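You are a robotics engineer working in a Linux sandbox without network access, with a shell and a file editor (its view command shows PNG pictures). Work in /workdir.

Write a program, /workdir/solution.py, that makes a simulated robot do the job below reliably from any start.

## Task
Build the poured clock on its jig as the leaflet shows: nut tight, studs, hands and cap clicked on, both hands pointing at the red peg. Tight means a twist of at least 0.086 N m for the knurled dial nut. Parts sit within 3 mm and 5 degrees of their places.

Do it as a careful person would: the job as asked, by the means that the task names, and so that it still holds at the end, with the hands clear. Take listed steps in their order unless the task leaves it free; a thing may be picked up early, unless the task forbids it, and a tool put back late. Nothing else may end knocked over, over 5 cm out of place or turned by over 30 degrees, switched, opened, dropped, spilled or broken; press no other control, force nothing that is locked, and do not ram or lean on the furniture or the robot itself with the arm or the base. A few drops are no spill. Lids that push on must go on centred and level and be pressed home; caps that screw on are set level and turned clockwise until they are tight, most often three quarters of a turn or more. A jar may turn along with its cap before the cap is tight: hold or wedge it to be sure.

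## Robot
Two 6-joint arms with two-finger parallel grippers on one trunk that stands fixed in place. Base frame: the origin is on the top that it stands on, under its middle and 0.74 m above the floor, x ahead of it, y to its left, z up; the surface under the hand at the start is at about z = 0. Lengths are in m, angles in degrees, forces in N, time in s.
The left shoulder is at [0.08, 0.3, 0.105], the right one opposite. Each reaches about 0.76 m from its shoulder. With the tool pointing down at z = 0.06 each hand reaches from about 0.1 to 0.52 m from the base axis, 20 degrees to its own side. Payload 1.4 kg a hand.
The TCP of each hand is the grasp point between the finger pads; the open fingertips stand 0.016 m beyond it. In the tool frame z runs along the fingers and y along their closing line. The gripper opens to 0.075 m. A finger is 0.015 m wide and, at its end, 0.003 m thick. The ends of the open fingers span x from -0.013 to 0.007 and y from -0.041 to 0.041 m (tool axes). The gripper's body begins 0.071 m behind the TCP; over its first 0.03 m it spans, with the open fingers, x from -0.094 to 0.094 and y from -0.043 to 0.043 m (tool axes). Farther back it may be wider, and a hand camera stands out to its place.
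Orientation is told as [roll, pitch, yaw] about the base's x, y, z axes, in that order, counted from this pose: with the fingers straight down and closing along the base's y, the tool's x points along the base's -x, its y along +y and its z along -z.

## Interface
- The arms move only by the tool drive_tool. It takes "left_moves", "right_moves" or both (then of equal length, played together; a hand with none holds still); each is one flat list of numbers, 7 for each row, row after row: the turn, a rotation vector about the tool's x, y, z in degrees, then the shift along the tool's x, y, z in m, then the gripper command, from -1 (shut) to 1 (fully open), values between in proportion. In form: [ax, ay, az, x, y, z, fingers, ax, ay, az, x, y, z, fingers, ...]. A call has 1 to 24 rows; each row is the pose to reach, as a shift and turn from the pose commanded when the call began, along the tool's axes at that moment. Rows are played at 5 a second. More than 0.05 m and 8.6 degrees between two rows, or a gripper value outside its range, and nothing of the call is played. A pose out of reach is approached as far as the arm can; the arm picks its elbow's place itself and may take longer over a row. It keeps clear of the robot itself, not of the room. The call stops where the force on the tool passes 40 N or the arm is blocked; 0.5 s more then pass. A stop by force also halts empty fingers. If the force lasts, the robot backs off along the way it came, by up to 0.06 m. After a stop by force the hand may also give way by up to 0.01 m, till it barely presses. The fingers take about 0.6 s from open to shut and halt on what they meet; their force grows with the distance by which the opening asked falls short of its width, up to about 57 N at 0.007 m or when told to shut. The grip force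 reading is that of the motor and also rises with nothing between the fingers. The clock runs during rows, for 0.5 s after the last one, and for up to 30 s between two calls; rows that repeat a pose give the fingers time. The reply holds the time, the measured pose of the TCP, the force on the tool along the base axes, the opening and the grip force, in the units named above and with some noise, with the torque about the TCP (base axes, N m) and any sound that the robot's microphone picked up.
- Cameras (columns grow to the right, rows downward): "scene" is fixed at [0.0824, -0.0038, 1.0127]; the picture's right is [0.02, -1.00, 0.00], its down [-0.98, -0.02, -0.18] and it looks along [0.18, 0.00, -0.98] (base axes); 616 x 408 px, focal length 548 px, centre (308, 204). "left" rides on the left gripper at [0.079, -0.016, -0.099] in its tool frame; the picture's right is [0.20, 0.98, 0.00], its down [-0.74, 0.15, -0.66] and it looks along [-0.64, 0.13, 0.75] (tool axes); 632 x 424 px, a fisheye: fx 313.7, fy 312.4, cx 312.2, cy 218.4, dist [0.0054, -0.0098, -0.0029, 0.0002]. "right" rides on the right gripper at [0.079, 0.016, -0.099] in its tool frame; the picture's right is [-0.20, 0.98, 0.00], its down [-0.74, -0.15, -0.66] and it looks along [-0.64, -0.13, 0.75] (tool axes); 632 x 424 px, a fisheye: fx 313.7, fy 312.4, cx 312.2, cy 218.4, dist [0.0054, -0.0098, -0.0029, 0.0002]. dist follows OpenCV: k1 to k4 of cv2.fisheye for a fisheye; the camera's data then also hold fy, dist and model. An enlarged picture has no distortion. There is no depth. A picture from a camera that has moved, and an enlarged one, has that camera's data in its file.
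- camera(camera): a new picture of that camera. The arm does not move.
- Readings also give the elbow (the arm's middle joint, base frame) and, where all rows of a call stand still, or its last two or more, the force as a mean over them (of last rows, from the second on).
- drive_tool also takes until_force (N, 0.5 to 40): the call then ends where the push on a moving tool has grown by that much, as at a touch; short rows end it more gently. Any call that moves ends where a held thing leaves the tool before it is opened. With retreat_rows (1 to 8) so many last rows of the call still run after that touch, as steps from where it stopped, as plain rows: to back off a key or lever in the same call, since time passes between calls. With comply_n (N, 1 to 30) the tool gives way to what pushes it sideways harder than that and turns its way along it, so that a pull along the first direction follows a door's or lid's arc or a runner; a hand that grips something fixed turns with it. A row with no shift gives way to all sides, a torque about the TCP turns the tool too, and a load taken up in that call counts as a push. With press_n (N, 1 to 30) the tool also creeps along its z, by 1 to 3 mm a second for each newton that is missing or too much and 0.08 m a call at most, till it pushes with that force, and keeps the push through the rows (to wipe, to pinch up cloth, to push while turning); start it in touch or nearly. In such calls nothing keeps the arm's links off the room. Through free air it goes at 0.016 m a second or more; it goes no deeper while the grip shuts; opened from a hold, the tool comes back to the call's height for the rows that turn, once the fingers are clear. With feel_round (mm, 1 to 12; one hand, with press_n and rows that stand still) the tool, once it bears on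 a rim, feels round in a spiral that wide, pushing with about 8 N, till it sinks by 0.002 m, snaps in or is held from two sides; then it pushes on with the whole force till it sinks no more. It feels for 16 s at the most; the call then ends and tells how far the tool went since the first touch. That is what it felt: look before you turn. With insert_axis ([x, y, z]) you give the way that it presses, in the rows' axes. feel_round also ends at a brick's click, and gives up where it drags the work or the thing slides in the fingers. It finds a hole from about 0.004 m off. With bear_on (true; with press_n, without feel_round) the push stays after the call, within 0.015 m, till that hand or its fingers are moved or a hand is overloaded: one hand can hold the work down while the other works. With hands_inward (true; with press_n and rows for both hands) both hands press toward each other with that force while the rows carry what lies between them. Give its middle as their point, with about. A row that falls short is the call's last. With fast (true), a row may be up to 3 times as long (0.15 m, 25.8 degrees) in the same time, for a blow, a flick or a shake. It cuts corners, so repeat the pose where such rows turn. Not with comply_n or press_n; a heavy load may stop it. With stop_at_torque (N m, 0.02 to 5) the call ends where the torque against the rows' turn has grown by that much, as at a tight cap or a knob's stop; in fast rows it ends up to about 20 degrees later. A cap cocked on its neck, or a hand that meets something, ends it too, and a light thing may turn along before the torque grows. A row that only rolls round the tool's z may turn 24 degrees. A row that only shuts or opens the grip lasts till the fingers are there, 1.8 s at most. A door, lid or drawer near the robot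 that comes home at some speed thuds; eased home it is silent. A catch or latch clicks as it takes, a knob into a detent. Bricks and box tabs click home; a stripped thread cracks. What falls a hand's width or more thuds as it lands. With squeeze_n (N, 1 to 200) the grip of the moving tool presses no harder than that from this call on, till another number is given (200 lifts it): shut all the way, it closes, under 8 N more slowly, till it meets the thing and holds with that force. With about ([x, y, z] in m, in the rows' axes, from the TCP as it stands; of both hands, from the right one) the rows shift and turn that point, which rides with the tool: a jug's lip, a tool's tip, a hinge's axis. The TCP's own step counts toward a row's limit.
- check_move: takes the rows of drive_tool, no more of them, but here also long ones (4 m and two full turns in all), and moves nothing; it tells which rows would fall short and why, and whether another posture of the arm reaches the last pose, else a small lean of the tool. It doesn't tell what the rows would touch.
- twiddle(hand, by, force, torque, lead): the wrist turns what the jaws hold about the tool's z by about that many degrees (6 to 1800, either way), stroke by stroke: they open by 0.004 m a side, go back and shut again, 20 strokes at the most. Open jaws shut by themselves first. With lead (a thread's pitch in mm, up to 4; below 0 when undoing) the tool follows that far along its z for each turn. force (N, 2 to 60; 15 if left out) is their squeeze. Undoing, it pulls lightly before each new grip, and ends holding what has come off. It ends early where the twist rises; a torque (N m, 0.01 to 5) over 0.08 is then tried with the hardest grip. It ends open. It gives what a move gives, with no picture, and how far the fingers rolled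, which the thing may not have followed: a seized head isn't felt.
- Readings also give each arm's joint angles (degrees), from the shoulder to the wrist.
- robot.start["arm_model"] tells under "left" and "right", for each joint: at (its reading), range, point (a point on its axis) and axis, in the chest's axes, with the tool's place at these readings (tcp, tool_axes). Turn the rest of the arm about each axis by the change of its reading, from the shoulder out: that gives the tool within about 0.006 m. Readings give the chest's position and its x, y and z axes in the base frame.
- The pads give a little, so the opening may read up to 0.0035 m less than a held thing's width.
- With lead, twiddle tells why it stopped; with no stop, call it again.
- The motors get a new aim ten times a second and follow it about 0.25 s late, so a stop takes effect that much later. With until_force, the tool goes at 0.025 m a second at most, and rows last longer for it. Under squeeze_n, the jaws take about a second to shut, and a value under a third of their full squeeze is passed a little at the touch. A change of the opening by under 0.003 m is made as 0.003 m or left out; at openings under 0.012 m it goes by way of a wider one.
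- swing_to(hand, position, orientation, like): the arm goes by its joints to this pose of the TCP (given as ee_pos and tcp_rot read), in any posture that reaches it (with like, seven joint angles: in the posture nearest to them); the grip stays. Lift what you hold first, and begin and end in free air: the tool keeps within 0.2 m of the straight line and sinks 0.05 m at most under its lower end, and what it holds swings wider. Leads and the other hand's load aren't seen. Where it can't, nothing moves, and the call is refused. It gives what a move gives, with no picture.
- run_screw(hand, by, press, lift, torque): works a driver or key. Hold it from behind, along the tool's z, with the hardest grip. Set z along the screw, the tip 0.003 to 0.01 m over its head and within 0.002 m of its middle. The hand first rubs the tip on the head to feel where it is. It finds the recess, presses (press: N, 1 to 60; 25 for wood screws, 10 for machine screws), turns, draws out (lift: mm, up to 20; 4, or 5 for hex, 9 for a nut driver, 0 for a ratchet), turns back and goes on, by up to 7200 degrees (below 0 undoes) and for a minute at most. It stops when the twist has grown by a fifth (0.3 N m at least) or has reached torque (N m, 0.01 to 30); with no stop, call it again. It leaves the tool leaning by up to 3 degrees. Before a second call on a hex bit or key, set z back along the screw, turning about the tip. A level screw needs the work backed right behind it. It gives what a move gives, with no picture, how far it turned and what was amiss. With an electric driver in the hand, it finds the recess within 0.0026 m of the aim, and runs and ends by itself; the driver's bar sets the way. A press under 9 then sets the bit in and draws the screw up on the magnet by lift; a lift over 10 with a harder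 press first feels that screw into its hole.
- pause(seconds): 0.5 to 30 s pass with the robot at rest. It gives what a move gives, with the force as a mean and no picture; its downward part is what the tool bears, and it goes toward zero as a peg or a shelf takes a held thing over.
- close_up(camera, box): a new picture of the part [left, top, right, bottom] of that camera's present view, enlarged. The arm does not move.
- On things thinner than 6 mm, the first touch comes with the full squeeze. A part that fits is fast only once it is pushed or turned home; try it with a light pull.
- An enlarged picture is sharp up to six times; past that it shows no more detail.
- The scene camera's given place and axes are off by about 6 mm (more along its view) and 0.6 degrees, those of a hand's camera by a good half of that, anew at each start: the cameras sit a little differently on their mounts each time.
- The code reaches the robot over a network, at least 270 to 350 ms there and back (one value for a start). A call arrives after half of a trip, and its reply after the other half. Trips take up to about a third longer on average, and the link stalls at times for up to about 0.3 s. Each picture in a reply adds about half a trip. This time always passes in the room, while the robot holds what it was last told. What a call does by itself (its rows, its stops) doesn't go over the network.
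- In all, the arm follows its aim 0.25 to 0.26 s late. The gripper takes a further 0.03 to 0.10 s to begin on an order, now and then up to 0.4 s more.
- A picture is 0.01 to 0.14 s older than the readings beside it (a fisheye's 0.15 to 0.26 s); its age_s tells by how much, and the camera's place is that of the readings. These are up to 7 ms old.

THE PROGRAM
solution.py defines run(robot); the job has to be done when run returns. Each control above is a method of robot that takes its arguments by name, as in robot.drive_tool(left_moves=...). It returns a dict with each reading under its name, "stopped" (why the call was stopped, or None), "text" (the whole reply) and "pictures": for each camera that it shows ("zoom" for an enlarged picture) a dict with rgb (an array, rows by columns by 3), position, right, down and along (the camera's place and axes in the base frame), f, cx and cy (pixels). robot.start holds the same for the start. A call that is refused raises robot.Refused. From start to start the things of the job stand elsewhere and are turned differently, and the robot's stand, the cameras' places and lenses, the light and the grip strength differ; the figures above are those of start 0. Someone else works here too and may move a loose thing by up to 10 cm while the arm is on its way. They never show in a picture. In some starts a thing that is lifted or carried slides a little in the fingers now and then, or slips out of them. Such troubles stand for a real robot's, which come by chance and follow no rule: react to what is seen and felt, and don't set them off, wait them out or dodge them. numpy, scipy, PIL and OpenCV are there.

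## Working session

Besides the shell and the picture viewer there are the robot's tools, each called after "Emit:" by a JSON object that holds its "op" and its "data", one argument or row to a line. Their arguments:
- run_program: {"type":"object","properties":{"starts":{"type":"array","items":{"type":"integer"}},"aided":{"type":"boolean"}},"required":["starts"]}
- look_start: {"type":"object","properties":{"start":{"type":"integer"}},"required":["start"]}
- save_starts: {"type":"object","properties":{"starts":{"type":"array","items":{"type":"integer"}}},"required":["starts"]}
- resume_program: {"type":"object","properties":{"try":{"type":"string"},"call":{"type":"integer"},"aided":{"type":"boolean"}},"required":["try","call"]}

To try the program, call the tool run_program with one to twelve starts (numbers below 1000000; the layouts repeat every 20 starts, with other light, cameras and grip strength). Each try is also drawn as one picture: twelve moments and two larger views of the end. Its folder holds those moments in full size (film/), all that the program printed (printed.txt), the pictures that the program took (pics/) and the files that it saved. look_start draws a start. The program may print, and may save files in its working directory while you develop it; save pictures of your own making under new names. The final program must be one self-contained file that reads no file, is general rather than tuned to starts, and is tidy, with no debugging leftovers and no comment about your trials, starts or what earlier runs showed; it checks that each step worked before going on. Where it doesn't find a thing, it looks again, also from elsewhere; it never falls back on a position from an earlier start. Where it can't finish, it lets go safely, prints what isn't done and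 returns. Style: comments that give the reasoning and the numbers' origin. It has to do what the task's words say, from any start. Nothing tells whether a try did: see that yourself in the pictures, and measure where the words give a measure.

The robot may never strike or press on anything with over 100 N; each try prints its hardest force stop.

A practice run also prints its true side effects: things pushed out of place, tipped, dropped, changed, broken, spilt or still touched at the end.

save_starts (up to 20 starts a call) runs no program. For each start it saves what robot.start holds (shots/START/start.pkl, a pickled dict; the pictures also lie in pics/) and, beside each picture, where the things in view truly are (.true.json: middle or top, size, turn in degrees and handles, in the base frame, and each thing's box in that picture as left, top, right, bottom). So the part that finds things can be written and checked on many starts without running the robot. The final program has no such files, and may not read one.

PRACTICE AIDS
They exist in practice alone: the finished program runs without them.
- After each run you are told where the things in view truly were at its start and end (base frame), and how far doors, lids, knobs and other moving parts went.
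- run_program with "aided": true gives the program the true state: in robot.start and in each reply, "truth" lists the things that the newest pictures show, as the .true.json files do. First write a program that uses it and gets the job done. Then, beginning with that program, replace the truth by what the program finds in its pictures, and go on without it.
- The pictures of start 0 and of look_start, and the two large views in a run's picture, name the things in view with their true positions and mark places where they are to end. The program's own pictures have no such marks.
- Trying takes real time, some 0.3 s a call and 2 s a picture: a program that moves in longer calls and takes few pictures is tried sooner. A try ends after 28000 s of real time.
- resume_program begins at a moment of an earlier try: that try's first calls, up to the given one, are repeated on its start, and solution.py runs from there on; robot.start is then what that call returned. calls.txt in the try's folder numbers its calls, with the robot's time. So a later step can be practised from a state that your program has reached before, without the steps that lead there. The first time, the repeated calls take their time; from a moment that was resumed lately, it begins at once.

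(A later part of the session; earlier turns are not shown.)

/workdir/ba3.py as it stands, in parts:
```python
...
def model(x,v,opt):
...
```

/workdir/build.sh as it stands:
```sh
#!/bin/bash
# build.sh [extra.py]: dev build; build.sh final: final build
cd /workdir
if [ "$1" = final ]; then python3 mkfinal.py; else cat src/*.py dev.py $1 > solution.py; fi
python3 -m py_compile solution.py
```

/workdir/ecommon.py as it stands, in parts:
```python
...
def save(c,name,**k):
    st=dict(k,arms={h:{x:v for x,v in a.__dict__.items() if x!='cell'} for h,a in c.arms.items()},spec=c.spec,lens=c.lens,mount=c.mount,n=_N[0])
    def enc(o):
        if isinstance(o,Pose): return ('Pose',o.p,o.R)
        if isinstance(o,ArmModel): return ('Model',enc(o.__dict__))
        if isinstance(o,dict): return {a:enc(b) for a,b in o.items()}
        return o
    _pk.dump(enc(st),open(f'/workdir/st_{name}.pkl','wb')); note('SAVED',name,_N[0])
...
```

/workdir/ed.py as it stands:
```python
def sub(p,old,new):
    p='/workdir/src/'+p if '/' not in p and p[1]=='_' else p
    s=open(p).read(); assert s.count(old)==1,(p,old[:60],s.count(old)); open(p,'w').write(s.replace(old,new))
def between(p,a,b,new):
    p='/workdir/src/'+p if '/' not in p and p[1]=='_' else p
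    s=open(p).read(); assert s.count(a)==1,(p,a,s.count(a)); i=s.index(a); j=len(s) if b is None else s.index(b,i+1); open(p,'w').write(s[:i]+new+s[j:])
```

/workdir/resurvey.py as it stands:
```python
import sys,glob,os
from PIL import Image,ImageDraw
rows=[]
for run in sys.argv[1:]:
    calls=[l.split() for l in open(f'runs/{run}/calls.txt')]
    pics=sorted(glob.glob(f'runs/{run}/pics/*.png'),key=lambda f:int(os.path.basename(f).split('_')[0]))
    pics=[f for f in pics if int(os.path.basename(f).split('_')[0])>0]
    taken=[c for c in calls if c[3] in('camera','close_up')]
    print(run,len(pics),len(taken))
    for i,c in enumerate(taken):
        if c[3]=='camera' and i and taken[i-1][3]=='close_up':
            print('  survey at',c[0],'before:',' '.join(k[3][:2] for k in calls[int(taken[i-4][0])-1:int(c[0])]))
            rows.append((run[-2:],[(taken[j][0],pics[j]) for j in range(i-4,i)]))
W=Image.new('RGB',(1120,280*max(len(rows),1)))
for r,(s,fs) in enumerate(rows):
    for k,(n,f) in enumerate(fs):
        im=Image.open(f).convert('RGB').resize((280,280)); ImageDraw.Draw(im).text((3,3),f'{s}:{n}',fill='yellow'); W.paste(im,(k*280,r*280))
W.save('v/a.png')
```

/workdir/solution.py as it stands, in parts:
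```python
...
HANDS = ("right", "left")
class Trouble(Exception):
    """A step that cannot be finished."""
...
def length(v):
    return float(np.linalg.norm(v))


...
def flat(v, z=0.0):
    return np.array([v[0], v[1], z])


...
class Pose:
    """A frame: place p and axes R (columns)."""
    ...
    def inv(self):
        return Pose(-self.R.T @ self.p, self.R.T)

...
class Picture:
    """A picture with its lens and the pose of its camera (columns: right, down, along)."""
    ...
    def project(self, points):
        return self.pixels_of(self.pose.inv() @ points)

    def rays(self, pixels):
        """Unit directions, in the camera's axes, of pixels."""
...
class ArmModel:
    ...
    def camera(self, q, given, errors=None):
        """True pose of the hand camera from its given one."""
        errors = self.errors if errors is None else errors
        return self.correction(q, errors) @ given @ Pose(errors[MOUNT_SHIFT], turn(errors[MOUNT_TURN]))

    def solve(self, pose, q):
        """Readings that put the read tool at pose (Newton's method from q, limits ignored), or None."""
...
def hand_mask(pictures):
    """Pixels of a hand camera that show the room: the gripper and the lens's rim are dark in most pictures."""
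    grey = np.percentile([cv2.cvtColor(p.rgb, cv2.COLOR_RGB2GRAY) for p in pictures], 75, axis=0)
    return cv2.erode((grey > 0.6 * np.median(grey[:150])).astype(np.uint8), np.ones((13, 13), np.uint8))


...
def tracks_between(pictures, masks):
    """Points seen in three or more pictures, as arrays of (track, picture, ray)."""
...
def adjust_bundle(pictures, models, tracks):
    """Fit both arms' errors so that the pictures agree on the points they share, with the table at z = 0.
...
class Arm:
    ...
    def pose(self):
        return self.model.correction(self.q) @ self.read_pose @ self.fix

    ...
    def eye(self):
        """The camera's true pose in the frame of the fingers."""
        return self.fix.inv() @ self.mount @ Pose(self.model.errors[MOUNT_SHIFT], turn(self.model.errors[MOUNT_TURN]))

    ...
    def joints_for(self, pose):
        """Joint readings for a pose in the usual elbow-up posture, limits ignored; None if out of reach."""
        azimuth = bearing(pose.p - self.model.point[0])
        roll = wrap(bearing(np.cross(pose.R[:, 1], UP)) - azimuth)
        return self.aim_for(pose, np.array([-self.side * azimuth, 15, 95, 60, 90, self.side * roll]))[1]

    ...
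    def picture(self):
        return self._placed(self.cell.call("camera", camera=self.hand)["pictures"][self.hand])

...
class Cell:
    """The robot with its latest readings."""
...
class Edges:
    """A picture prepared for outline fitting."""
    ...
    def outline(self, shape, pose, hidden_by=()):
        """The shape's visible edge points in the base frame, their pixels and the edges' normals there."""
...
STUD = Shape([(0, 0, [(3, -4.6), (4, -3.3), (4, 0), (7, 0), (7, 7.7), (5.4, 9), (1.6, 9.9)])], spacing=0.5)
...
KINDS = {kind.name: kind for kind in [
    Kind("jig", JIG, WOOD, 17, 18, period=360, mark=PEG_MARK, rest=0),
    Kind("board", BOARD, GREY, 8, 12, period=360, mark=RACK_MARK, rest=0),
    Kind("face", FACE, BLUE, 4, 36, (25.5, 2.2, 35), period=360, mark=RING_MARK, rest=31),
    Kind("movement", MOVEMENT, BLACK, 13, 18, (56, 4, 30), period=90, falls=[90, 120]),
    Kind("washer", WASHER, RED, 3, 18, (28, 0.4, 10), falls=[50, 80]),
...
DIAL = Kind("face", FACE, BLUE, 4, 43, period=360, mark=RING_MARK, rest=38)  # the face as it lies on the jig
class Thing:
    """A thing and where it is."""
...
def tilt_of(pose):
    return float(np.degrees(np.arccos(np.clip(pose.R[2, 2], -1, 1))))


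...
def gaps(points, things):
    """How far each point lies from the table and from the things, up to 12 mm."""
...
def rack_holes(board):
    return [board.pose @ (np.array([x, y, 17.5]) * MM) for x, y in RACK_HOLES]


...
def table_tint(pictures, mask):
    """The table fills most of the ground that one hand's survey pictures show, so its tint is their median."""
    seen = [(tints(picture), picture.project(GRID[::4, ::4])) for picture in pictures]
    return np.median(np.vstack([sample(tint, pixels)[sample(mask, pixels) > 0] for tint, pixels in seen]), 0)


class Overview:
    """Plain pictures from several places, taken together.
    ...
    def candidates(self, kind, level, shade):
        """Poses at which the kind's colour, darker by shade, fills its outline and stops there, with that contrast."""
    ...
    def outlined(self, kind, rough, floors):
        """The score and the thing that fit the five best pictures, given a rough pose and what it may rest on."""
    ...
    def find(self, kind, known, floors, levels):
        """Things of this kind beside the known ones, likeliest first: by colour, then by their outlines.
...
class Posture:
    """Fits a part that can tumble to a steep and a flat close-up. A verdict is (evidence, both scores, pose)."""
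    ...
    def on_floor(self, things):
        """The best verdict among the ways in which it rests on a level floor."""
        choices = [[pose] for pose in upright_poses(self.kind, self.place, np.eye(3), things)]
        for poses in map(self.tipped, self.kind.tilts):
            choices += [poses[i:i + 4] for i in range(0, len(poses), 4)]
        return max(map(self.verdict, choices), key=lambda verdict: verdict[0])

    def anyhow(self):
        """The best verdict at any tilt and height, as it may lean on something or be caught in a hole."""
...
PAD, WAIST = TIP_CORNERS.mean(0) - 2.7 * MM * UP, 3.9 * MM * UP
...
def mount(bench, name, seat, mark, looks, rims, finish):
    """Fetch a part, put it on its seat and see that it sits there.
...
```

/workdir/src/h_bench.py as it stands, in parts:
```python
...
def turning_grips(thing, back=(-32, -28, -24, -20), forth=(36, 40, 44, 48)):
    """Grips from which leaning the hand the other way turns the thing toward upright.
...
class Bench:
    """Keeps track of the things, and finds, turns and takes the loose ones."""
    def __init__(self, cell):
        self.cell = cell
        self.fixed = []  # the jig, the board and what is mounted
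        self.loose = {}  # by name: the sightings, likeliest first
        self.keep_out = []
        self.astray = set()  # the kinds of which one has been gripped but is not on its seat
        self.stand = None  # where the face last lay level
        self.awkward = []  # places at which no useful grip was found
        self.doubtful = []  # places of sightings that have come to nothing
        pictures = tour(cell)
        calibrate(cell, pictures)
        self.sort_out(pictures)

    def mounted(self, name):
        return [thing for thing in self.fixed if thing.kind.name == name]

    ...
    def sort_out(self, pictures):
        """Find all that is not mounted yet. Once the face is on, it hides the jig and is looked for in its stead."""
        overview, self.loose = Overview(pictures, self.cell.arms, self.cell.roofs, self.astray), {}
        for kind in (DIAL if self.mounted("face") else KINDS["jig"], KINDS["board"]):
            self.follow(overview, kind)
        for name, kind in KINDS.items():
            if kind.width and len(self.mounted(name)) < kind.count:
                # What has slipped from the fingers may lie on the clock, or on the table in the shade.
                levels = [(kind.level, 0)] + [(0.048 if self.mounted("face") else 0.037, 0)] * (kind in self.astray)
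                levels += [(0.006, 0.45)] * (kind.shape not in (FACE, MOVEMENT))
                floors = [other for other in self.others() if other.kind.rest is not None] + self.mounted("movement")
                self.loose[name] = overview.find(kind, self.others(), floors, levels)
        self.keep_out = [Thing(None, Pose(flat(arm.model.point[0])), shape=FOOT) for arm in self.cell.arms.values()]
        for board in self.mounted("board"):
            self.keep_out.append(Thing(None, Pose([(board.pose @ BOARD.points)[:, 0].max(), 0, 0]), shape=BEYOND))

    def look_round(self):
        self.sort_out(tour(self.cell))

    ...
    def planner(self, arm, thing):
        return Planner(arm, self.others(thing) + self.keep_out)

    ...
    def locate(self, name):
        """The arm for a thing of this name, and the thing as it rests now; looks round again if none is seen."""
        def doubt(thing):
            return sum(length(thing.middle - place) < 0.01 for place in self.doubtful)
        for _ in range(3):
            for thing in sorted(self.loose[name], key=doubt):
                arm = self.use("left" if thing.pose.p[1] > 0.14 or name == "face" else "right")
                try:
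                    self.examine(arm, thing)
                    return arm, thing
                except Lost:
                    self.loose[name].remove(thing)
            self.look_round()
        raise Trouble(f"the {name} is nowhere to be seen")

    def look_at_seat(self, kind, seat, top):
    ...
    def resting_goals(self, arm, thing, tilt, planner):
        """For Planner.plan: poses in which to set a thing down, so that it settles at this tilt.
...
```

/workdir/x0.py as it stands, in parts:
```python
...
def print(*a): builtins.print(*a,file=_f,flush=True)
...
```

```bash
cd /workdir && cat > off104.py <<'E'
import glob,os,json,pickle,sys,time,types
import numpy as np
from PIL import Image
import solution as S
from solution import *
run='081_start104'
start=pickle.load(open('shots/104/start.pkl','rb'))
cell=Cell(types.SimpleNamespace(start=start))
calls=[l.split() for l in open(f'runs/{run}/calls.txt')]
pics=sorted(glob.glob(f'runs/{run}/pics/*.png'),key=lambda f:int(os.path.basename(f).split('_')[0])); pics=[f for f in pics if int(os.path.basename(f).split('_')[0])>0]
taken=[c for c in calls if c[3] in('camera','close_up')]
D={int(c[0]):p for c,p in zip(taken,pics)}
def raw(f):
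    d=json.load(open(f[:-4]+'.json')) if os.path.exists(f[:-4]+'.json') else {}
    d['rgb']=np.array(Image.open(f).convert('RGB')); return d
def load(f):
    hand='left' if 'left' in f else 'right'; arm=cell.arms[hand]
    p=Picture({**arm.lens,**raw(f)}); p.hand=hand; p.read=p.given@arm.mount.inv(); p.q=arm.joints_for(p.read) if False else arm.model.solve(p.read,arm.q); p.opening=0.075
    return p
t=time.time()
first=[load(D[n]) for n in sorted(D) if 'zoom' not in D[n]][:26]
later=[load(D[n]) for n in sorted(D) if n>985 and 'zoom' not in D[n]][:26]
own={h:[p for p in first if p.hand==h] for h in HANDS}
masks={h:hand_mask(own[h]) for h in HANDS}
print('miss',adjust_bundle(first,{h:a.model for h,a in cell.arms.items()},tracks_between(first,masks)),time.time()-t)
for h,a in cell.arms.items(): a.mask,a.table=masks[h],table_tint(own[h],masks[h])
for p in later+first:
    a=cell.arms[p.hand]
    if p in later: p.pose=a.model.camera(p.q,p.given)
    p.tool=p.pose@a.eye.inv()
pickle.dump((cell,first,later,D),open('o104.pkl','wb'))
print(sed:=open(D[650][:-4]+'.json').read(), open(D[653][:-4]+'.json').read())
E
timeout 100 python3 off104.py; sed -n 432,468p solution.py; sed -n 771,835p solution.py
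```

```text
miss 0.1688638884109946 26.048813581466675
{"position": [0.106, -0.1876, 0.1513], "right": [-0.5089, 0.858, 0.0707], "down": [0.5781, 0.2797, 0.7665], "along": [0.6378, 0.431, -0.6383], "f": 2038.3, "cx": 338.1, "cy": 817.6, "age_s": 0.18} {"position": [0.0507, -0.1488, 0.0864], "right": [-0.0891, 0.9731, 0.2121], "down": [0.1221, -0.2008, 0.972], "along": [0.9885, 0.1126, -0.1009], "f": 1909.0, "cx": 377.6, "cy": 961.1, "age_s": 0.186}
    def read_pose(self):
        R = Rotation.from_euler("xyz", self.reading("tcp_rot"), degrees=True).as_matrix()
        return Pose(self.reading("ee_pos") + self.bias, R @ FINGERS_DOWN)

    @property
    def pose(self):
        return self.model.correction(self.q) @ self.read_pose @ self.fix

    @property
    def eye(self):
        """The camera's true pose in the frame of the fingers."""
        return self.fix.inv() @ self.mount @ Pose(self.model.errors[MOUNT_SHIFT], turn(self.model.errors[MOUNT_TURN]))

    @property
    def width(self):
        return float(self.reading("grip_width"))

    def aim_for(self, pose, q):
        """The read pose and joint readings at which the tool truly has this pose."""
        for _ in range(2):
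            aim = self.model.correction(q).inv() @ pose @ self.fix.inv()
            found = self.model.solve(aim, q)
            if found is None:
                return aim, None
            q = found
        return aim, q

    def joints_for(self, pose):
        """Joint readings for a pose in the usual elbow-up posture, limits ignored; None if out of reach."""
        azimuth = bearing(pose.p - self.model.point[0])
        roll = wrap(bearing(np.cross(pose.R[:, 1], UP)) - azimuth)
        return self.aim_for(pose, np.array([-self.side * azimuth, 15, 95, 60, 90, self.side * roll]))[1]

    def slack(self, pose):
        """Degrees from the nearest joint limit at this pose."""
        return self.model.slack(self.joints_for(pose))

def behind_fingers(points, eye, opening, margin=0.5 * MM):
    """Which points the fingers or the gripper's body hide from the eye (tool frame)."""
    bounds = np.array([[-0.094, -0.06, -0.09], [0.013, 0.06, TIP_Z + margin]])
    x, y, z = np.moveaxis(sight_lines(points, eye, bounds), -1, 0)
    up = TIP_Z - z
    across = np.abs(y) - opening / 2
    far, thickness = finger_section(up)
    finger = np.min([up, TIP_NEAR - x, x - far, across, thickness - across], 0) > -margin
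    body = (z < margin - 0.071) & (x < 0.012 + margin) & (x > -0.094) & (np.abs(y) < 0.043 + margin)
    return (finger | body).any(1)


class Edges:
    """A picture prepared for outline fitting."""

    def __init__(self, picture):
        self.picture = picture
        self.image = cv2.GaussianBlur(np.sqrt(picture.rgb.astype(np.float32) + 8), (0, 0), 1.2)
        gx, gy = (cv2.Sobel(self.image, cv2.CV_32F, dx, 1 - dx, scale=0.125) for dx in (1, 0))
        xx, yy, xy = (gx * gx).sum(2), (gy * gy).sum(2), (gx * gy).sum(2)
        # The slope that counts as half an edge: well over the grain, which the flattest quarter of the picture shows.
        self.floor = max(4 * np.sqrt(np.percentile(xx + yy, 25)), 0.04)
        # Edge direction as a doubled angle, so that clutter averages out to nothing.
        self.field = np.dstack([xx - yy, 2 * xy]) / (xx + yy + self.floor ** 2)[..., None]
        self.blurred = {}

    def outline(self, shape, pose, hidden_by=()):
        """The shape's visible edge points in the base frame, their pixels and the edges' normals there."""
        picture = self.picture
        points, directions = shape.edges(pose.inv() @ picture.pose.p)
        points, directions = pose @ points, directions @ pose.R.T
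        pixels = picture.project(points)
        along = picture.project(points + 0.1 * MM * directions) - pixels
        keep = picture.inside(pixels, 4)
        if shape is not FINGER:
            keep &= ~behind_fingers(picture.tool.inv() @ points, picture.tool.inv() @ picture.pose.p, picture.opening)
        nearer = points + MM * unit(picture.pose.p - points)  # so that a surface does not hide what rests on it
        for other in hidden_by:
            keep &= ~other.shape.hides(other.pose.inv() @ nearer, other.pose.inv() @ picture.pose.p, -0.3 * MM)
        return points[keep], pixels[keep], unit(along[keep])[:, ::-1] * [1, -1]

    def scores(self, pixels, normals, shifts, blur):
        """How well the outline lies along edges (0 for chance, near 1 for all of it) at each pixel shift."""
        if blur not in self.blurred:
            self.blurred[blur] = cv2.GaussianBlur(self.field, (0, 0), blur)
        doubled = np.c_[normals[:, 0] ** 2 - normals[:, 1] ** 2, 2 * normals[:, 0] * normals[:, 1]]
        found = sample(self.blurred[blur], shifts[:, None] + pixels)
        return np.einsum("snc,nc->s", found, doubled) / max(len(pixels), 1)

    def offsets(self, pixels, normals, reach):
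        """Pixels along each normal to the best edge near by, and how distinct that edge is (0 to 1)."""
        steps = np.arange(-reach - 1.5, reach + 2, 0.5)
        profile = sample(self.image, pixels[:, None] + normals[:, None] * steps[:, None])
        slope = np.linalg.norm(profile[:, 2:] - profile[:, :-2], axis=2)
        peaks = np.zeros_like(slope[:, 1:-1])
        middle = slope[:, 1:-1]
        is_peak = (middle >= slope[:, :-2]) & (middle >= slope[:, 2:])
        peaks[is_peak] = np.sqrt(middle[is_peak])
        best = np.argmax(peaks * np.exp(-0.7 * (steps[2:-2] / reach) ** 2), 1)
        rows = np.arange(len(best))
        before, top, after = (slope[rows, best + i] for i in range(3))
        refined = 0.25 * (before - after) / np.minimum(before - 2 * top + after, -1e-6)
        distinct = is_peak[rows, best] * top ** 2 / (top ** 2 + self.floor ** 2)
        return steps[2:-2][best] + np.clip(refined, -0.25, 0.25), distinct
```

```bash
cd /workdir && export OMP_NUM_THREADS=1 OPENBLAS_NUM_THREADS=1 && cat > c104.py <<'E'
import pickle,json,time,numpy as np
from PIL import Image,ImageDraw
from solution import *
cell,first,later,D=pickle.load(open('o104.pkl','rb'))
arm=cell.arms['right']; kind=KINDS['stud']
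ov0=Overview(first,cell.arms,[],set())
board=ov0.outlined(KINDS['board'],Pose([0.277,-0.153,0]),[])[1]
def zoom(n):
    f=D[n]; d=json.load(open(f[:-4]+'.json')); d['rgb']=np.array(Image.open(f).convert('RGB'))
    p=Picture(d); p.hand='right'; p.read=p.given@arm.mount.inv(); p.q=arm.model.solve(p.read,arm.q); p.opening=0.05
    p.pose=arm.model.camera(p.q,p.given); p.tool=p.pose@arm.eye.inv(); return Edges(p)
E
cat > p104.py <<'E'
from c104 import *
t=time.time()
views=[zoom(650),zoom(653)]
hole=rack_holes(board)[2]; print('hole',hole,[v.picture.project(hole) for v in views])
# where the close-ups were aimed
A=[];b=[]
for v in views:
    r=v.picture.pose.R@v.picture.rays(v.picture.size/2); P=np.eye(3)-np.outer(r,r); A.append(P); b.append(P@v.picture.pose.p)
aim=np.linalg.lstsq(np.vstack(A),np.concatenate(b),rcond=None)[0]; print('aim',aim)
thing=Thing(kind,Pose(flat(aim,0.0175)),0.0175)
po=Posture(thing,views,[board])
res=[po.on_floor([board]),po.anyhow()]
W=Image.new('RGB',(1600,400))
for k,r in enumerate(res):
    print(np.round(r[:3],2),np.round(r[3].p,4),round(tilt_of(r[3])),'gap',gaps(r[3]@WAIST,[board]),time.time()-t)
    for j,v in enumerate(views):
        im=Image.fromarray(v.picture.rgb); d=ImageDraw.Draw(im)
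        for x,y in v.outline(STUD,r[3],[board])[1]: d.ellipse((x-1.5,y-1.5,x+1.5,y+1.5),fill='red')
        W.paste(im.resize((400,400)),(800*k+400*j,0))
W.save('v/c.png')
E
cat > s104.py <<'E'
from c104 import *
t=time.time()
face=Thing(DIAL,Pose([0.261,0.097,0.038]))
ov=Overview(later,cell.arms,[face],{kind})
for level in (0.018,0.024,0.028):
    c=ov.candidates(kind,level,0)
    print(level,[(round(s,2),np.round(p.p[:2],3).tolist()) for s,p in c],time.time()-t)
    for s,p in c:
        if length(flat(p.p-[0.204,-0.145,0]))<0.015:
            sc,th=ov.outlined(kind,p,[board]); print('  near',round(s,2),round(sc,2),np.round(th.pose.p,4),th.floor)
E
(timeout 60 python3 p104.py > p.txt 2>&1 &  timeout 60 python3 s104.py > s.txt 2>&1; wait); cat p.txt s.txt
```

```text
hole [ 0.1964631  -0.14213091  0.0175    ] [array([272.48606232, 294.93174816]), array([277.19239347, 241.05290093])]
aim [ 0.19189354 -0.14102188  0.0253587 ]
[42.83  0.23  0.48] [ 0.1994 -0.1421  0.0228] 48 gap 0.007917368848327468 8.528859376907349
[65.79  0.28  0.38] [ 0.2002 -0.144   0.025 ] 106 gap 0.0063994332042233495 8.54513144493103
0.018 [(0.31, [0.457, 0.338]), (0.26, [0.444, 0.333]), (0.23, [0.433, 0.249]), (0.22, [0.438, 0.308]), (0.22, [0.469, 0.341]), (0.21, [0.436, 0.284]), (0.21, [0.435, 0.261])] 1.2414531707763672
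0.024 [(0.45, [0.204, -0.145]), (0.32, [0.457, 0.336]), (0.26, [0.472, 0.321]), (0.24, [0.469, 0.339]), (0.24, [0.445, 0.333])] 2.4858438968658447
  near 0.45 0.46 [ 0.2027 -0.1463  0.0221] 0.0175
0.028 [(0.51, [0.204, -0.144]), (0.33, [0.468, 0.32]), (0.31, [0.459, 0.336]), (0.26, [0.447, 0.333]), (0.25, [0.471, 0.339]), (0.21, [0.436, 0.329])] 3.9272685050964355
  near 0.51 0.47 [ 0.2028 -0.1462  0.0221] 0.0175
```

View /workdir/v/c.png

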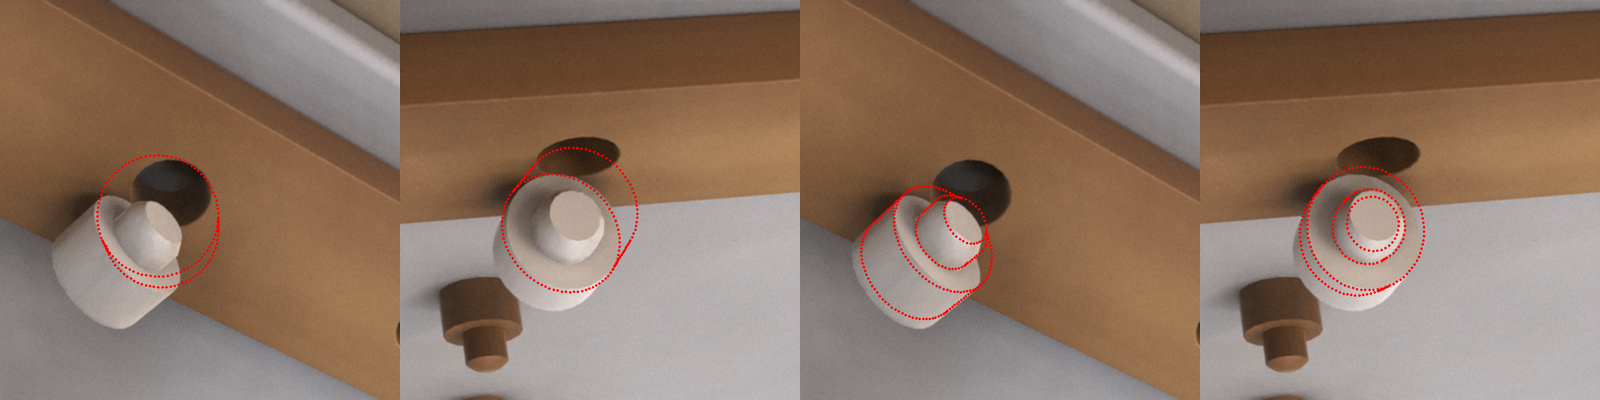

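```bash
cd /workdir && export OMP_NUM_THREADS=1 OPENBLAS_NUM_THREADS=1 && PYTHONPATH=. python3 - <<'E'
from ed import *
f='src/h_bench.py'
import inspect; print(inspect.signature(sub))
def rep(old,new):
    s=open(f).read(); assert s.count(old)==1,(s.count(old),old); open(f,'w').write(s.replace(old,new))
rep("""                # What has slipped from the fingers may lie on the clock, or on the table in the shade.
                levels = [(kind.level, 0)] + [(0.048 if self.mounted("face") else 0.037, 0)] * (kind in self.astray)
""","""                # What has slipped from the fingers may lie on the clock, on the rack or on the table in the shade.
                levels = [(kind.level, 0)] + [(0.048 if self.mounted("face") else 0.037, 0)] * (kind in self.astray)
                levels += [(0.026, 0)] * (kind in self.astray and bool(kind.tilts))
""")
rep("""        for _ in range(3):
            for thing in sorted(self.loose[name], key=doubt):
""","""        for misses in range(4):
            if misses > 1:  # a fresh survey has not shown it at its usual heights, so it is sought at all of them
                self.astray.add(KINDS[name])
            if misses:
                self.look_round()
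            for thing in sorted(self.loose[name], key=doubt):
""")
rep("""                    self.loose[name].remove(thing)
            self.look_round()
        raise Trouble(f"the {name} is nowhere to be seen")
""","""                    self.loose[name].remove(thing)
        raise Trouble(f"the {name} is not seen anywhere within reach")
""")
rep("# the kinds of which one has been gripped but is not on its seat","# the kinds of which one is missing, or has been gripped but is not on its seat")
E
./build.sh final && diff solution_079.py solution.py; awk 'length>125' solution.py
cat > p104.py <<'E'
from c104 import *
t=time.time()
views=[zoom(650),zoom(653)]
thing=Thing(kind,Pose([0.2027,-0.1463,0.0221]),0.0175)
po=Posture(thing,views,[board])
res=[po.on_floor([board]),po.anyhow()]
W=Image.new('RGB',(1600,400))
for k,r in enumerate(res):
    print(np.round(r[:3],2),np.round(r[3].p,4),round(tilt_of(r[3])),'gap',gaps(r[3]@WAIST,[board]),time.time()-t)
    for j,v in enumerate(views):
        im=Image.fromarray(v.picture.rgb); d=ImageDraw.Draw(im)
        for x,y in v.outline(STUD,r[3],[board])[1]: d.ellipse((x-1.5,y-1.5,x+1.5,y+1.5),fill='red')
        W.paste(im.resize((400,400)),(800*k+400*j,0))
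W.save('v/c.png')
thing.pose=res[0][3] if sum(res[0][1:3])>=1.3 or res[1][0]<1.25*res[0][0] else res[1][3]
b=Bench.__new__(Bench); b.cell=cell; face=Thing(DIAL,Pose([0.261,0.097,0.038])); b.fixed=[board,face]; b.loose={'stud':[thing]}; b.keep_out=[]; b.awkward=[]
pl=b.planner(arm,thing); pl.can_reach=lambda p:True
plan=pl.plan(thing,turning_grips(thing),b.resting_goals(arm,thing,0,pl)); print('plan',plan and (np.round(plan[0].p,3),plan[1],np.round(plan[2].p,3),round(tilt_of(plan[2]))),time.time()-t)
E
cat > s104.py <<'E'
from c104 import *
t=time.time()
face=Thing(DIAL,Pose([0.261,0.097,0.038]))
studs=[Thing(kind,Pose([x,y,0.043])) for x,y in ((0.321,0.096),(0.261,0.157),(0.201,0.097))]
ov=Overview(later,cell.arms,[face],{kind})
print([np.round(th.pose.p,3).tolist()+[round(th.floor,4)] for th in ov.find(kind,[board,face]+studs,[board,face],[(0.018,0),(0.048,0),(0.026,0),(0.006,0.45)])],time.time()-t)
E
(timeout 50 python3 p104.py > p.txt 2>&1 &  timeout 50 python3 s104.py > s.txt 2>&1; wait); cat p.txt s.txt
```

```text
(p, old, new)
never used: [] 2283 lines
1505c1505
<         self.astray = set()  # the kinds of which one has been gripped but is not on its seat
---
>         self.astray = set()  # the kinds of which one is missing, or has been gripped but is not on its seat
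1549c1549
<                 # What has slipped from the fingers may lie on the clock, or on the table in the shade.
---
>                 # What has slipped from the fingers may lie on the clock, on the rack or on the table in the shade.
1550a1551
>                 levels += [(0.026, 0)] * (kind in self.astray and bool(kind.tilts))
1674c1675,1679
<         for _ in range(3):
---
>         for misses in range(4):
>             if misses > 1:  # a fresh survey has not shown it at its usual heights, so it is sought at all of them
>                 self.astray.add(KINDS[name])
>             if misses:
>                 self.look_round()
1682,1683c1687
<             self.look_round()
<         raise Trouble(f"the {name} is nowhere to be seen")
---
>         raise Trouble(f"the {name} is not seen anywhere within reach")
[256.81   0.72   0.66] [ 0.2017 -0.144   0.0245] 90 gap 0.007000167123385845 9.201515674591064
[279.35   0.75   0.72] [ 0.2015 -0.1441  0.0247] 91 gap 0.007101936280296241 9.216348886489868
plan (array([ 0.213, -0.147,  0.035]), 0.026000000000000002, array([ 0.197, -0.058,  0.021]), 10) 9.97286343574524
[[0.203, -0.146, 0.022, np.float64(0.0175)], [0.26, 0.037, 0.048, np.float64(0.043)], [0.31, 0.233, 0.005, np.float64(0.0)], [0.135, 0.307, 0.005, np.float64(0.0)], [0.176, -0.13, 0.014, np.float64(0.009)], [0.176, -0.278, 0.014, np.float64(0.009)], [0.374, -0.276, 0.014, np.float64(0.009)], [0.462, 0.331, 0.005, np.float64(0.0)], [0.176, -0.148, 0.014, np.float64(0.009)], [0.375, -0.031, 0.014, np.float64(0.009)], [0.452, 0.335, 0.005, np.float64(0.0)]] 7.292208433151245
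```

View /workdir/v/c.png

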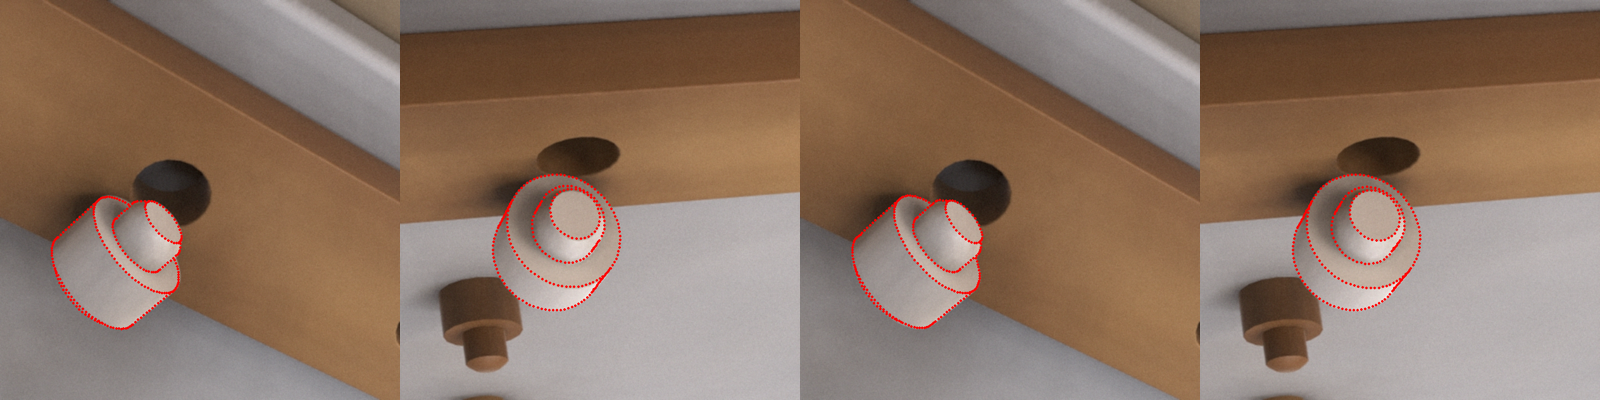

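```bash
cd /workdir && cp solution.py solution_082.py && cp -r src src_bak_082 && python3 -m py_compile solution.py
```

```text
(no output)
```

Emit:
{"op": "run_program", "data": {
  "starts": [107,108,109,110]
}}

```text
start 107: the program ran to its end; ended at 1976 s after 1027 calls; force stops 0; side effects: none; picture: runs/083_start107/film.png
truly, at the start (base frame, m): clock jig middle [0.273, -0.054, 0.023], turned -108.0 degrees; clock movement middle [0.338, -0.199, 0.036], turned 5.0 degrees; rubber washer middle [0.307, -0.303, 0.018], turned -90.0 degrees; poured clock face middle [0.331, 0.251, 0.034], turned -105.0 degrees; knurled dial nut middle [0.252, -0.388, 0.013], turned -90.0 degrees; hour stud middle [0.247, -0.208, 0.02], turned -90.0 degrees; hour stud middle [0.162, -0.245, 0.007], turned 161.0 degrees; hour stud middle [0.247, -0.292, 0.02], turned -90.0 degrees; hour stud middle [0.15, -0.321, 0.007], turned 89.0 degrees; short hour hand middle [0.391, -0.303, 0.02], turned -90.0 degrees; long minute hand middle [0.377, -0.358, 0.02], turned -90.0 degrees; centre cap middle [0.29, -0.418, 0.014], turned 76.0 degrees; clock parts board middle [0.327, -0.303, 0.011], turned -90.0 degrees; clock face board middle [0.331, 0.251, 0.016], turned -105.0 degrees; purple t-shirt middle [0.568, 0.347, 0.035], its own corners (two of the hem, then the upper outer ends) [[0.649, 0.342, 0.002], [0.573, 0.324, 0.001], [0.552, 0.445, 0.001], [0.629, 0.274, 0.003]], the middle of its top edge [0.476, 0.4, 0.002], 17% lying open; pair of blue shorts middle [0.583, -0.484, 0.034], its own corners (two of the hem, then the upper outer ends) [[0.629, -0.494, 0.001], [0.62, -0.365, 0.001], [0.516, -0.366, 0.006], [0.49, -0.514, 0.002]],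 the middle of its top edge [0.563, -0.408, 0.001], 18% lying open
truly, at the end (base frame, m): clock jig middle [0.273, -0.054, 0.023], turned -109.0 degrees; clock movement middle [0.273, -0.054, 0.045], turned 71.0 degrees; poured clock face middle [0.273, -0.054, 0.04], turned -109.0 degrees; knurled dial nut middle [0.273, -0.054, 0.047], turned -48.0 degrees; hour stud middle [0.293, 0.003, 0.046], turned -74.0 degrees; hour stud middle [0.217, -0.034, 0.046], turned 105.0 degrees; hour stud middle [0.33, -0.073, 0.046], turned -29.0 degrees; hour stud middle [0.254, -0.11, 0.046], turned 170.0 degrees; short hour hand middle [0.291, -0.061, 0.056], turned -110.0 degrees; long minute hand middle [0.302, -0.064, 0.064], turned -109.0 degrees; centre cap middle [0.273, -0.054, 0.073], turned 159.0 degrees; clock parts board middle [0.327, -0.303, 0.011], turned -90.0 degrees; clock face board middle [0.331, 0.251, 0.016], turned -105.0 degrees; purple t-shirt middle [0.568, 0.347, 0.035], its own corners (two of the hem, then the upper outer ends) [[0.649, 0.342, 0.002], [0.573, 0.324, 0.001], [0.552, 0.445, 0.001], [0.629, 0.274, 0.003]], the middle of its top edge [0.476, 0.4, 0.002], 17% lying open; pair of blue shorts middle [0.583, -0.484, 0.034], its own corners (two of the hem, then the upper outer ends) [[0.629, -0.494, 0.001], [0.62, -0.365, 0.001], [0.516, -0.366, 0.006], [0.49, -0.514, 0.002]], the middle of its top edge [0.563, -0.408, 0.001], 18% lying open
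The clock is built.

start 108: the program ran to its end; ended at 1504 s after 580 calls; force stops 0; side effects: none; picture: runs/083_start108/film.png
truly, at the start (base frame, m): clock jig middle [0.312, -0.003, 0.023], turned -90.0 degrees; clock movement middle [0.366, -0.18, 0.036], turned 77.0 degrees; rubber washer middle [0.307, -0.253, 0.018], turned -90.0 degrees; poured clock face middle [0.307, 0.264, 0.034], turned -89.0 degrees; knurled dial nut middle [0.252, -0.338, 0.013], turned -90.0 degrees; hour stud middle [0.247, -0.158, 0.02], turned -90.0 degrees; hour stud middle [0.247, -0.2, 0.02], turned -90.0 degrees; hour stud middle [0.247, -0.242, 0.02], turned -90.0 degrees; hour stud middle [0.247, -0.284, 0.02], turned -90.0 degrees; short hour hand middle [0.391, -0.253, 0.02], turned -90.0 degrees; long minute hand middle [0.377, -0.308, 0.02], turned -90.0 degrees; centre cap middle [0.297, -0.359, 0.014], turned -122.0 degrees; clock face board middle [0.307, 0.264, 0.016], turned -89.0 degrees; clock parts board middle [0.327, -0.253, 0.011], turned -90.0 degrees; purple t-shirt middle [0.568, 0.397, 0.035], its own corners (two of the hem, then the upper outer ends) [[0.649, 0.392, 0.002], [0.573, 0.374, 0.001], [0.552, 0.495, 0.001], [0.629, 0.324, 0.003]], the middle of its top edge [0.476, 0.45, 0.002], 17% lying open; pair of blue shorts middle [0.583, -0.434, 0.034], its own corners (two of the hem, then the upper outer ends) [[0.629, -0.444, 0.001], [0.62, -0.315, 0.001], [0.516, -0.316, 0.006], [0.49, -0.464, 0.002]], the middle of its top edge [0.563, -0.358, 0.001], 18% lying open
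truly, at the end (base frame, m): clock jig middle [0.312, -0.003, 0.023], turned -90.0 degrees; clock movement middle [0.312, -0.003, 0.045], turned 179.0 degrees; poured clock face middle [0.312, -0.003, 0.04], turned -89.0 degrees; knurled dial nut middle [0.312, -0.003, 0.047], turned -29.0 degrees; hour stud middle [0.313, -0.063, 0.046], turned -76.0 degrees; hour stud middle [0.252, -0.003, 0.046], turned -74.0 degrees; hour stud middle [0.372, -0.002, 0.046], turned -29.0 degrees; hour stud middle [0.311, 0.057, 0.046], turned -13.0 degrees; short hour hand middle [0.331, -0.002, 0.056], turned -90.0 degrees; long minute hand middle [0.342, -0.002, 0.064], turned -90.0 degrees; centre cap middle [0.312, -0.003, 0.073], turned -62.0 degrees; clock face board middle [0.307, 0.264, 0.016], turned -89.0 degrees; clock parts board middle [0.327, -0.253, 0.011], turned -90.0 degrees; purple t-shirt middle [0.568, 0.397, 0.035], its own corners (two of the hem, then the upper outer ends) [[0.649, 0.392, 0.002], [0.573, 0.374, 0.001], [0.552, 0.495, 0.001], [0.629, 0.324, 0.003]], the middle of its top edge [0.476, 0.45, 0.002], 17% lying open; pair of blue shorts middle [0.583, -0.434, 0.034], its own corners (two of the hem, then the upper outer ends) [[0.629, -0.444, 0.001], [0.62, -0.315, 0.001], [0.516, -0.316, 0.006], [0.49, -0.464, 0.002]], the middle of its top edge [0.563, -0.358, 0.001], 18% lying open
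The clock is built.

start 109: the program ran to its end; ended at 1621 s after 694 calls; force stops 0; side effects: none; picture: runs/083_start109/film.png
truly, at the start (base frame, m): clock jig middle [0.312, -0.003, 0.023], turned -90.0 degrees; clock movement middle [0.375, -0.154, 0.036], turned -73.0 degrees; rubber washer middle [0.307, -0.253, 0.018], turned -90.0 degrees; poured clock face middle [0.287, 0.26, 0.034], turned -77.0 degrees; knurled dial nut middle [0.227, -0.343, 0.013], turned 50.0 degrees; hour stud middle [0.247, -0.158, 0.02], turned -90.0 degrees; hour stud middle [0.247, -0.2, 0.02], turned -90.0 degrees; hour stud middle [0.145, -0.25, 0.007], turned -113.0 degrees; hour stud middle [0.277, -0.303, 0.016], turned -10.0 degrees; short hour hand middle [0.391, -0.253, 0.02], turned -90.0 degrees; long minute hand middle [0.377, -0.308, 0.02], turned -90.0 degrees; centre cap middle [0.32, -0.417, 0.005], turned 150.0 degrees; clock parts board middle [0.327, -0.253, 0.011], turned -90.0 degrees; clock face board middle [0.287, 0.26, 0.016], turned -77.0 degrees; purple t-shirt middle [0.568, 0.397, 0.035], its own corners (two of the hem, then the upper outer ends) [[0.649, 0.392, 0.002], [0.573, 0.374, 0.001], [0.552, 0.495, 0.001], [0.629, 0.324, 0.003]], the middle of its top edge [0.476, 0.45, 0.002], 17% lying open; pair of blue shorts middle [0.583, -0.434, 0.034], its own corners (two of the hem, then the upper outer ends) [[0.629, -0.444, 0.001], [0.62, -0.315, 0.001], [0.516, -0.316, 0.006], [0.49, -0.464, 0.002]], the middle of its top edge [0.563, -0.358, 0.001], 18% lying open
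truly, at the end (base frame, m): clock jig middle [0.312, -0.003, 0.023], turned -90.0 degrees; clock movement middle [0.312, -0.003, 0.045], turned -1.0 degrees; poured clock face middle [0.313, -0.002, 0.04], turned -91.0 degrees; knurled dial nut middle [0.312, -0.003, 0.047], turned 34.0 degrees; hour stud middle [0.253, -0.001, 0.046], turned -60.0 degrees; hour stud middle [0.373, -0.003, 0.046], turned -76.0 degrees; hour stud middle [0.311, -0.062, 0.046], turned -36.0 degrees; hour stud middle [0.314, 0.058, 0.046], turned 40.0 degrees; short hour hand middle [0.331, -0.003, 0.056], turned -91.0 degrees; long minute hand middle [0.342, -0.003, 0.064], turned -91.0 degrees; centre cap middle [0.312, -0.003, 0.073], turned -136.0 degrees; clock face board middle [0.287, 0.26, 0.016], turned -77.0 degrees; clock parts board middle [0.327, -0.253, 0.011], turned -90.0 degrees; purple t-shirt middle [0.568, 0.397, 0.035], its own corners (two of the hem, then the upper outer ends) [[0.649, 0.392, 0.002], [0.573, 0.374, 0.001], [0.552, 0.495, 0.001], [0.629, 0.324, 0.003]], the middle of its top edge [0.476, 0.45, 0.002], 17% lying open; pair of blue shorts middle [0.583, -0.434, 0.034], its own corners (two of the hem, then the upper outer ends) [[0.629, -0.444, 0.001], [0.62, -0.315, 0.001], [0.516, -0.316, 0.006], [0.49, -0.464, 0.002]], the middle of its top edge [0.563, -0.358, 0.001], 18% lying open
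The clock is built.

start 110: the program ran to its end; ended at 1638 s after 658 calls; force stops 0; side effects: none; picture: runs/083_start110/film.png
truly, at the start (base frame, m): clock jig middle [0.289, 0.0, 0.023], turned -171.0 degrees; clock movement middle [0.342, -0.167, 0.036], turned -76.0 degrees; rubber washer middle [0.306, -0.264, 0.018], turned -94.0 degrees; poured clock face middle [0.314, 0.256, 0.034], turned -107.0 degrees; knurled dial nut middle [0.26, -0.346, 0.013], turned -130.0 degrees; hour stud middle [0.253, -0.165, 0.02], turned -94.0 degrees; hour stud middle [0.175, -0.192, 0.007], turned 97.0 degrees; hour stud middle [0.247, -0.249, 0.02], turned -94.0 degrees; hour stud middle [0.244, -0.291, 0.02], turned -94.0 degrees; short hour hand middle [0.391, -0.27, 0.02], turned -94.0 degrees; long minute hand middle [0.373, -0.324, 0.02], turned -94.0 degrees; centre cap middle [0.333, -0.392, 0.014], turned 82.0 degrees; clock face board middle [0.314, 0.256, 0.016], turned -107.0 degrees; clock parts board middle [0.326, -0.265, 0.011], turned -94.0 degrees; purple t-shirt middle [0.568, 0.397, 0.035], its own corners (two of the hem, then the upper outer ends) [[0.649, 0.392, 0.002], [0.573, 0.374, 0.001], [0.552, 0.495, 0.001], [0.629, 0.324, 0.003]], the middle of its top edge [0.476, 0.45, 0.002], 17% lying open; pair of blue shorts middle [0.583, -0.434, 0.034], its own corners (two of the hem, then the upper outer ends) [[0.629, -0.444, 0.001], [0.62, -0.315, 0.001], [0.516, -0.316, 0.006], [0.49, -0.464, 0.002]], the middle of its top edge [0.563, -0.358, 0.001], 18% lying open
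truly, at the end (base frame, m): clock jig middle [0.289, 0.0, 0.023], turned -171.0 degrees; clock movement middle [0.289, 0.0, 0.045], turned -81.0 degrees; poured clock face middle [0.289, 0.001, 0.04], turned -170.0 degrees; knurled dial nut middle [0.289, 0.0, 0.047], turned -89.0 degrees; hour stud middle [0.278, 0.06, 0.046], turned -62.0 degrees; hour stud middle [0.23, -0.01, 0.046], turned 127.0 degrees; hour stud middle [0.348, 0.012, 0.046], turned -94.0 degrees; hour stud middle [0.299, -0.058, 0.046], turned -94.0 degrees; short hour hand middle [0.292, -0.019, 0.056], turned -170.0 degrees; long minute hand middle [0.294, -0.03, 0.064], turned -170.0 degrees; centre cap middle [0.289, 0.0, 0.073], turned 154.0 degrees; clock face board middle [0.314, 0.256, 0.016], turned -107.0 degrees; clock parts board middle [0.326, -0.265, 0.011], turned -94.0 degrees; purple t-shirt middle [0.568, 0.397, 0.035], its own corners (two of the hem, then the upper outer ends) [[0.649, 0.392, 0.002], [0.573, 0.374, 0.001], [0.552, 0.495, 0.001], [0.629, 0.324, 0.003]], the middle of its top edge [0.476, 0.45, 0.002], 17% lying open; pair of blue shorts middle [0.583, -0.434, 0.034], its own corners (two of the hem, then the upper outer ends) [[0.629, -0.444, 0.001], [0.62, -0.315, 0.001], [0.516, -0.316, 0.006], [0.49, -0.464, 0.002]], the middle of its top edge [0.563, -0.358, 0.001], 18% lying open
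The clock is built.
```

```bash
cd /workdir; python3 resurvey.py 081_start101 081_start102 081_start103 081_start105 081_start106 083_start107 083_start108 083_start109 083_start110
```

```text
081_start101 171 171
  survey at 183 before: cl dr dr dr dr dr cl dr cl dr dr dr cl dr dr ca
081_start102 130 130
081_start103 159 159
  survey at 226 before: cl dr dr dr dr dr dr cl ch dr dr cl dr dr dr cl dr dr dr ca
081_start105 127 127
081_start106 122 122
083_start107 145 145
083_start108 124 124
083_start109 130 130
083_start110 132 132
```

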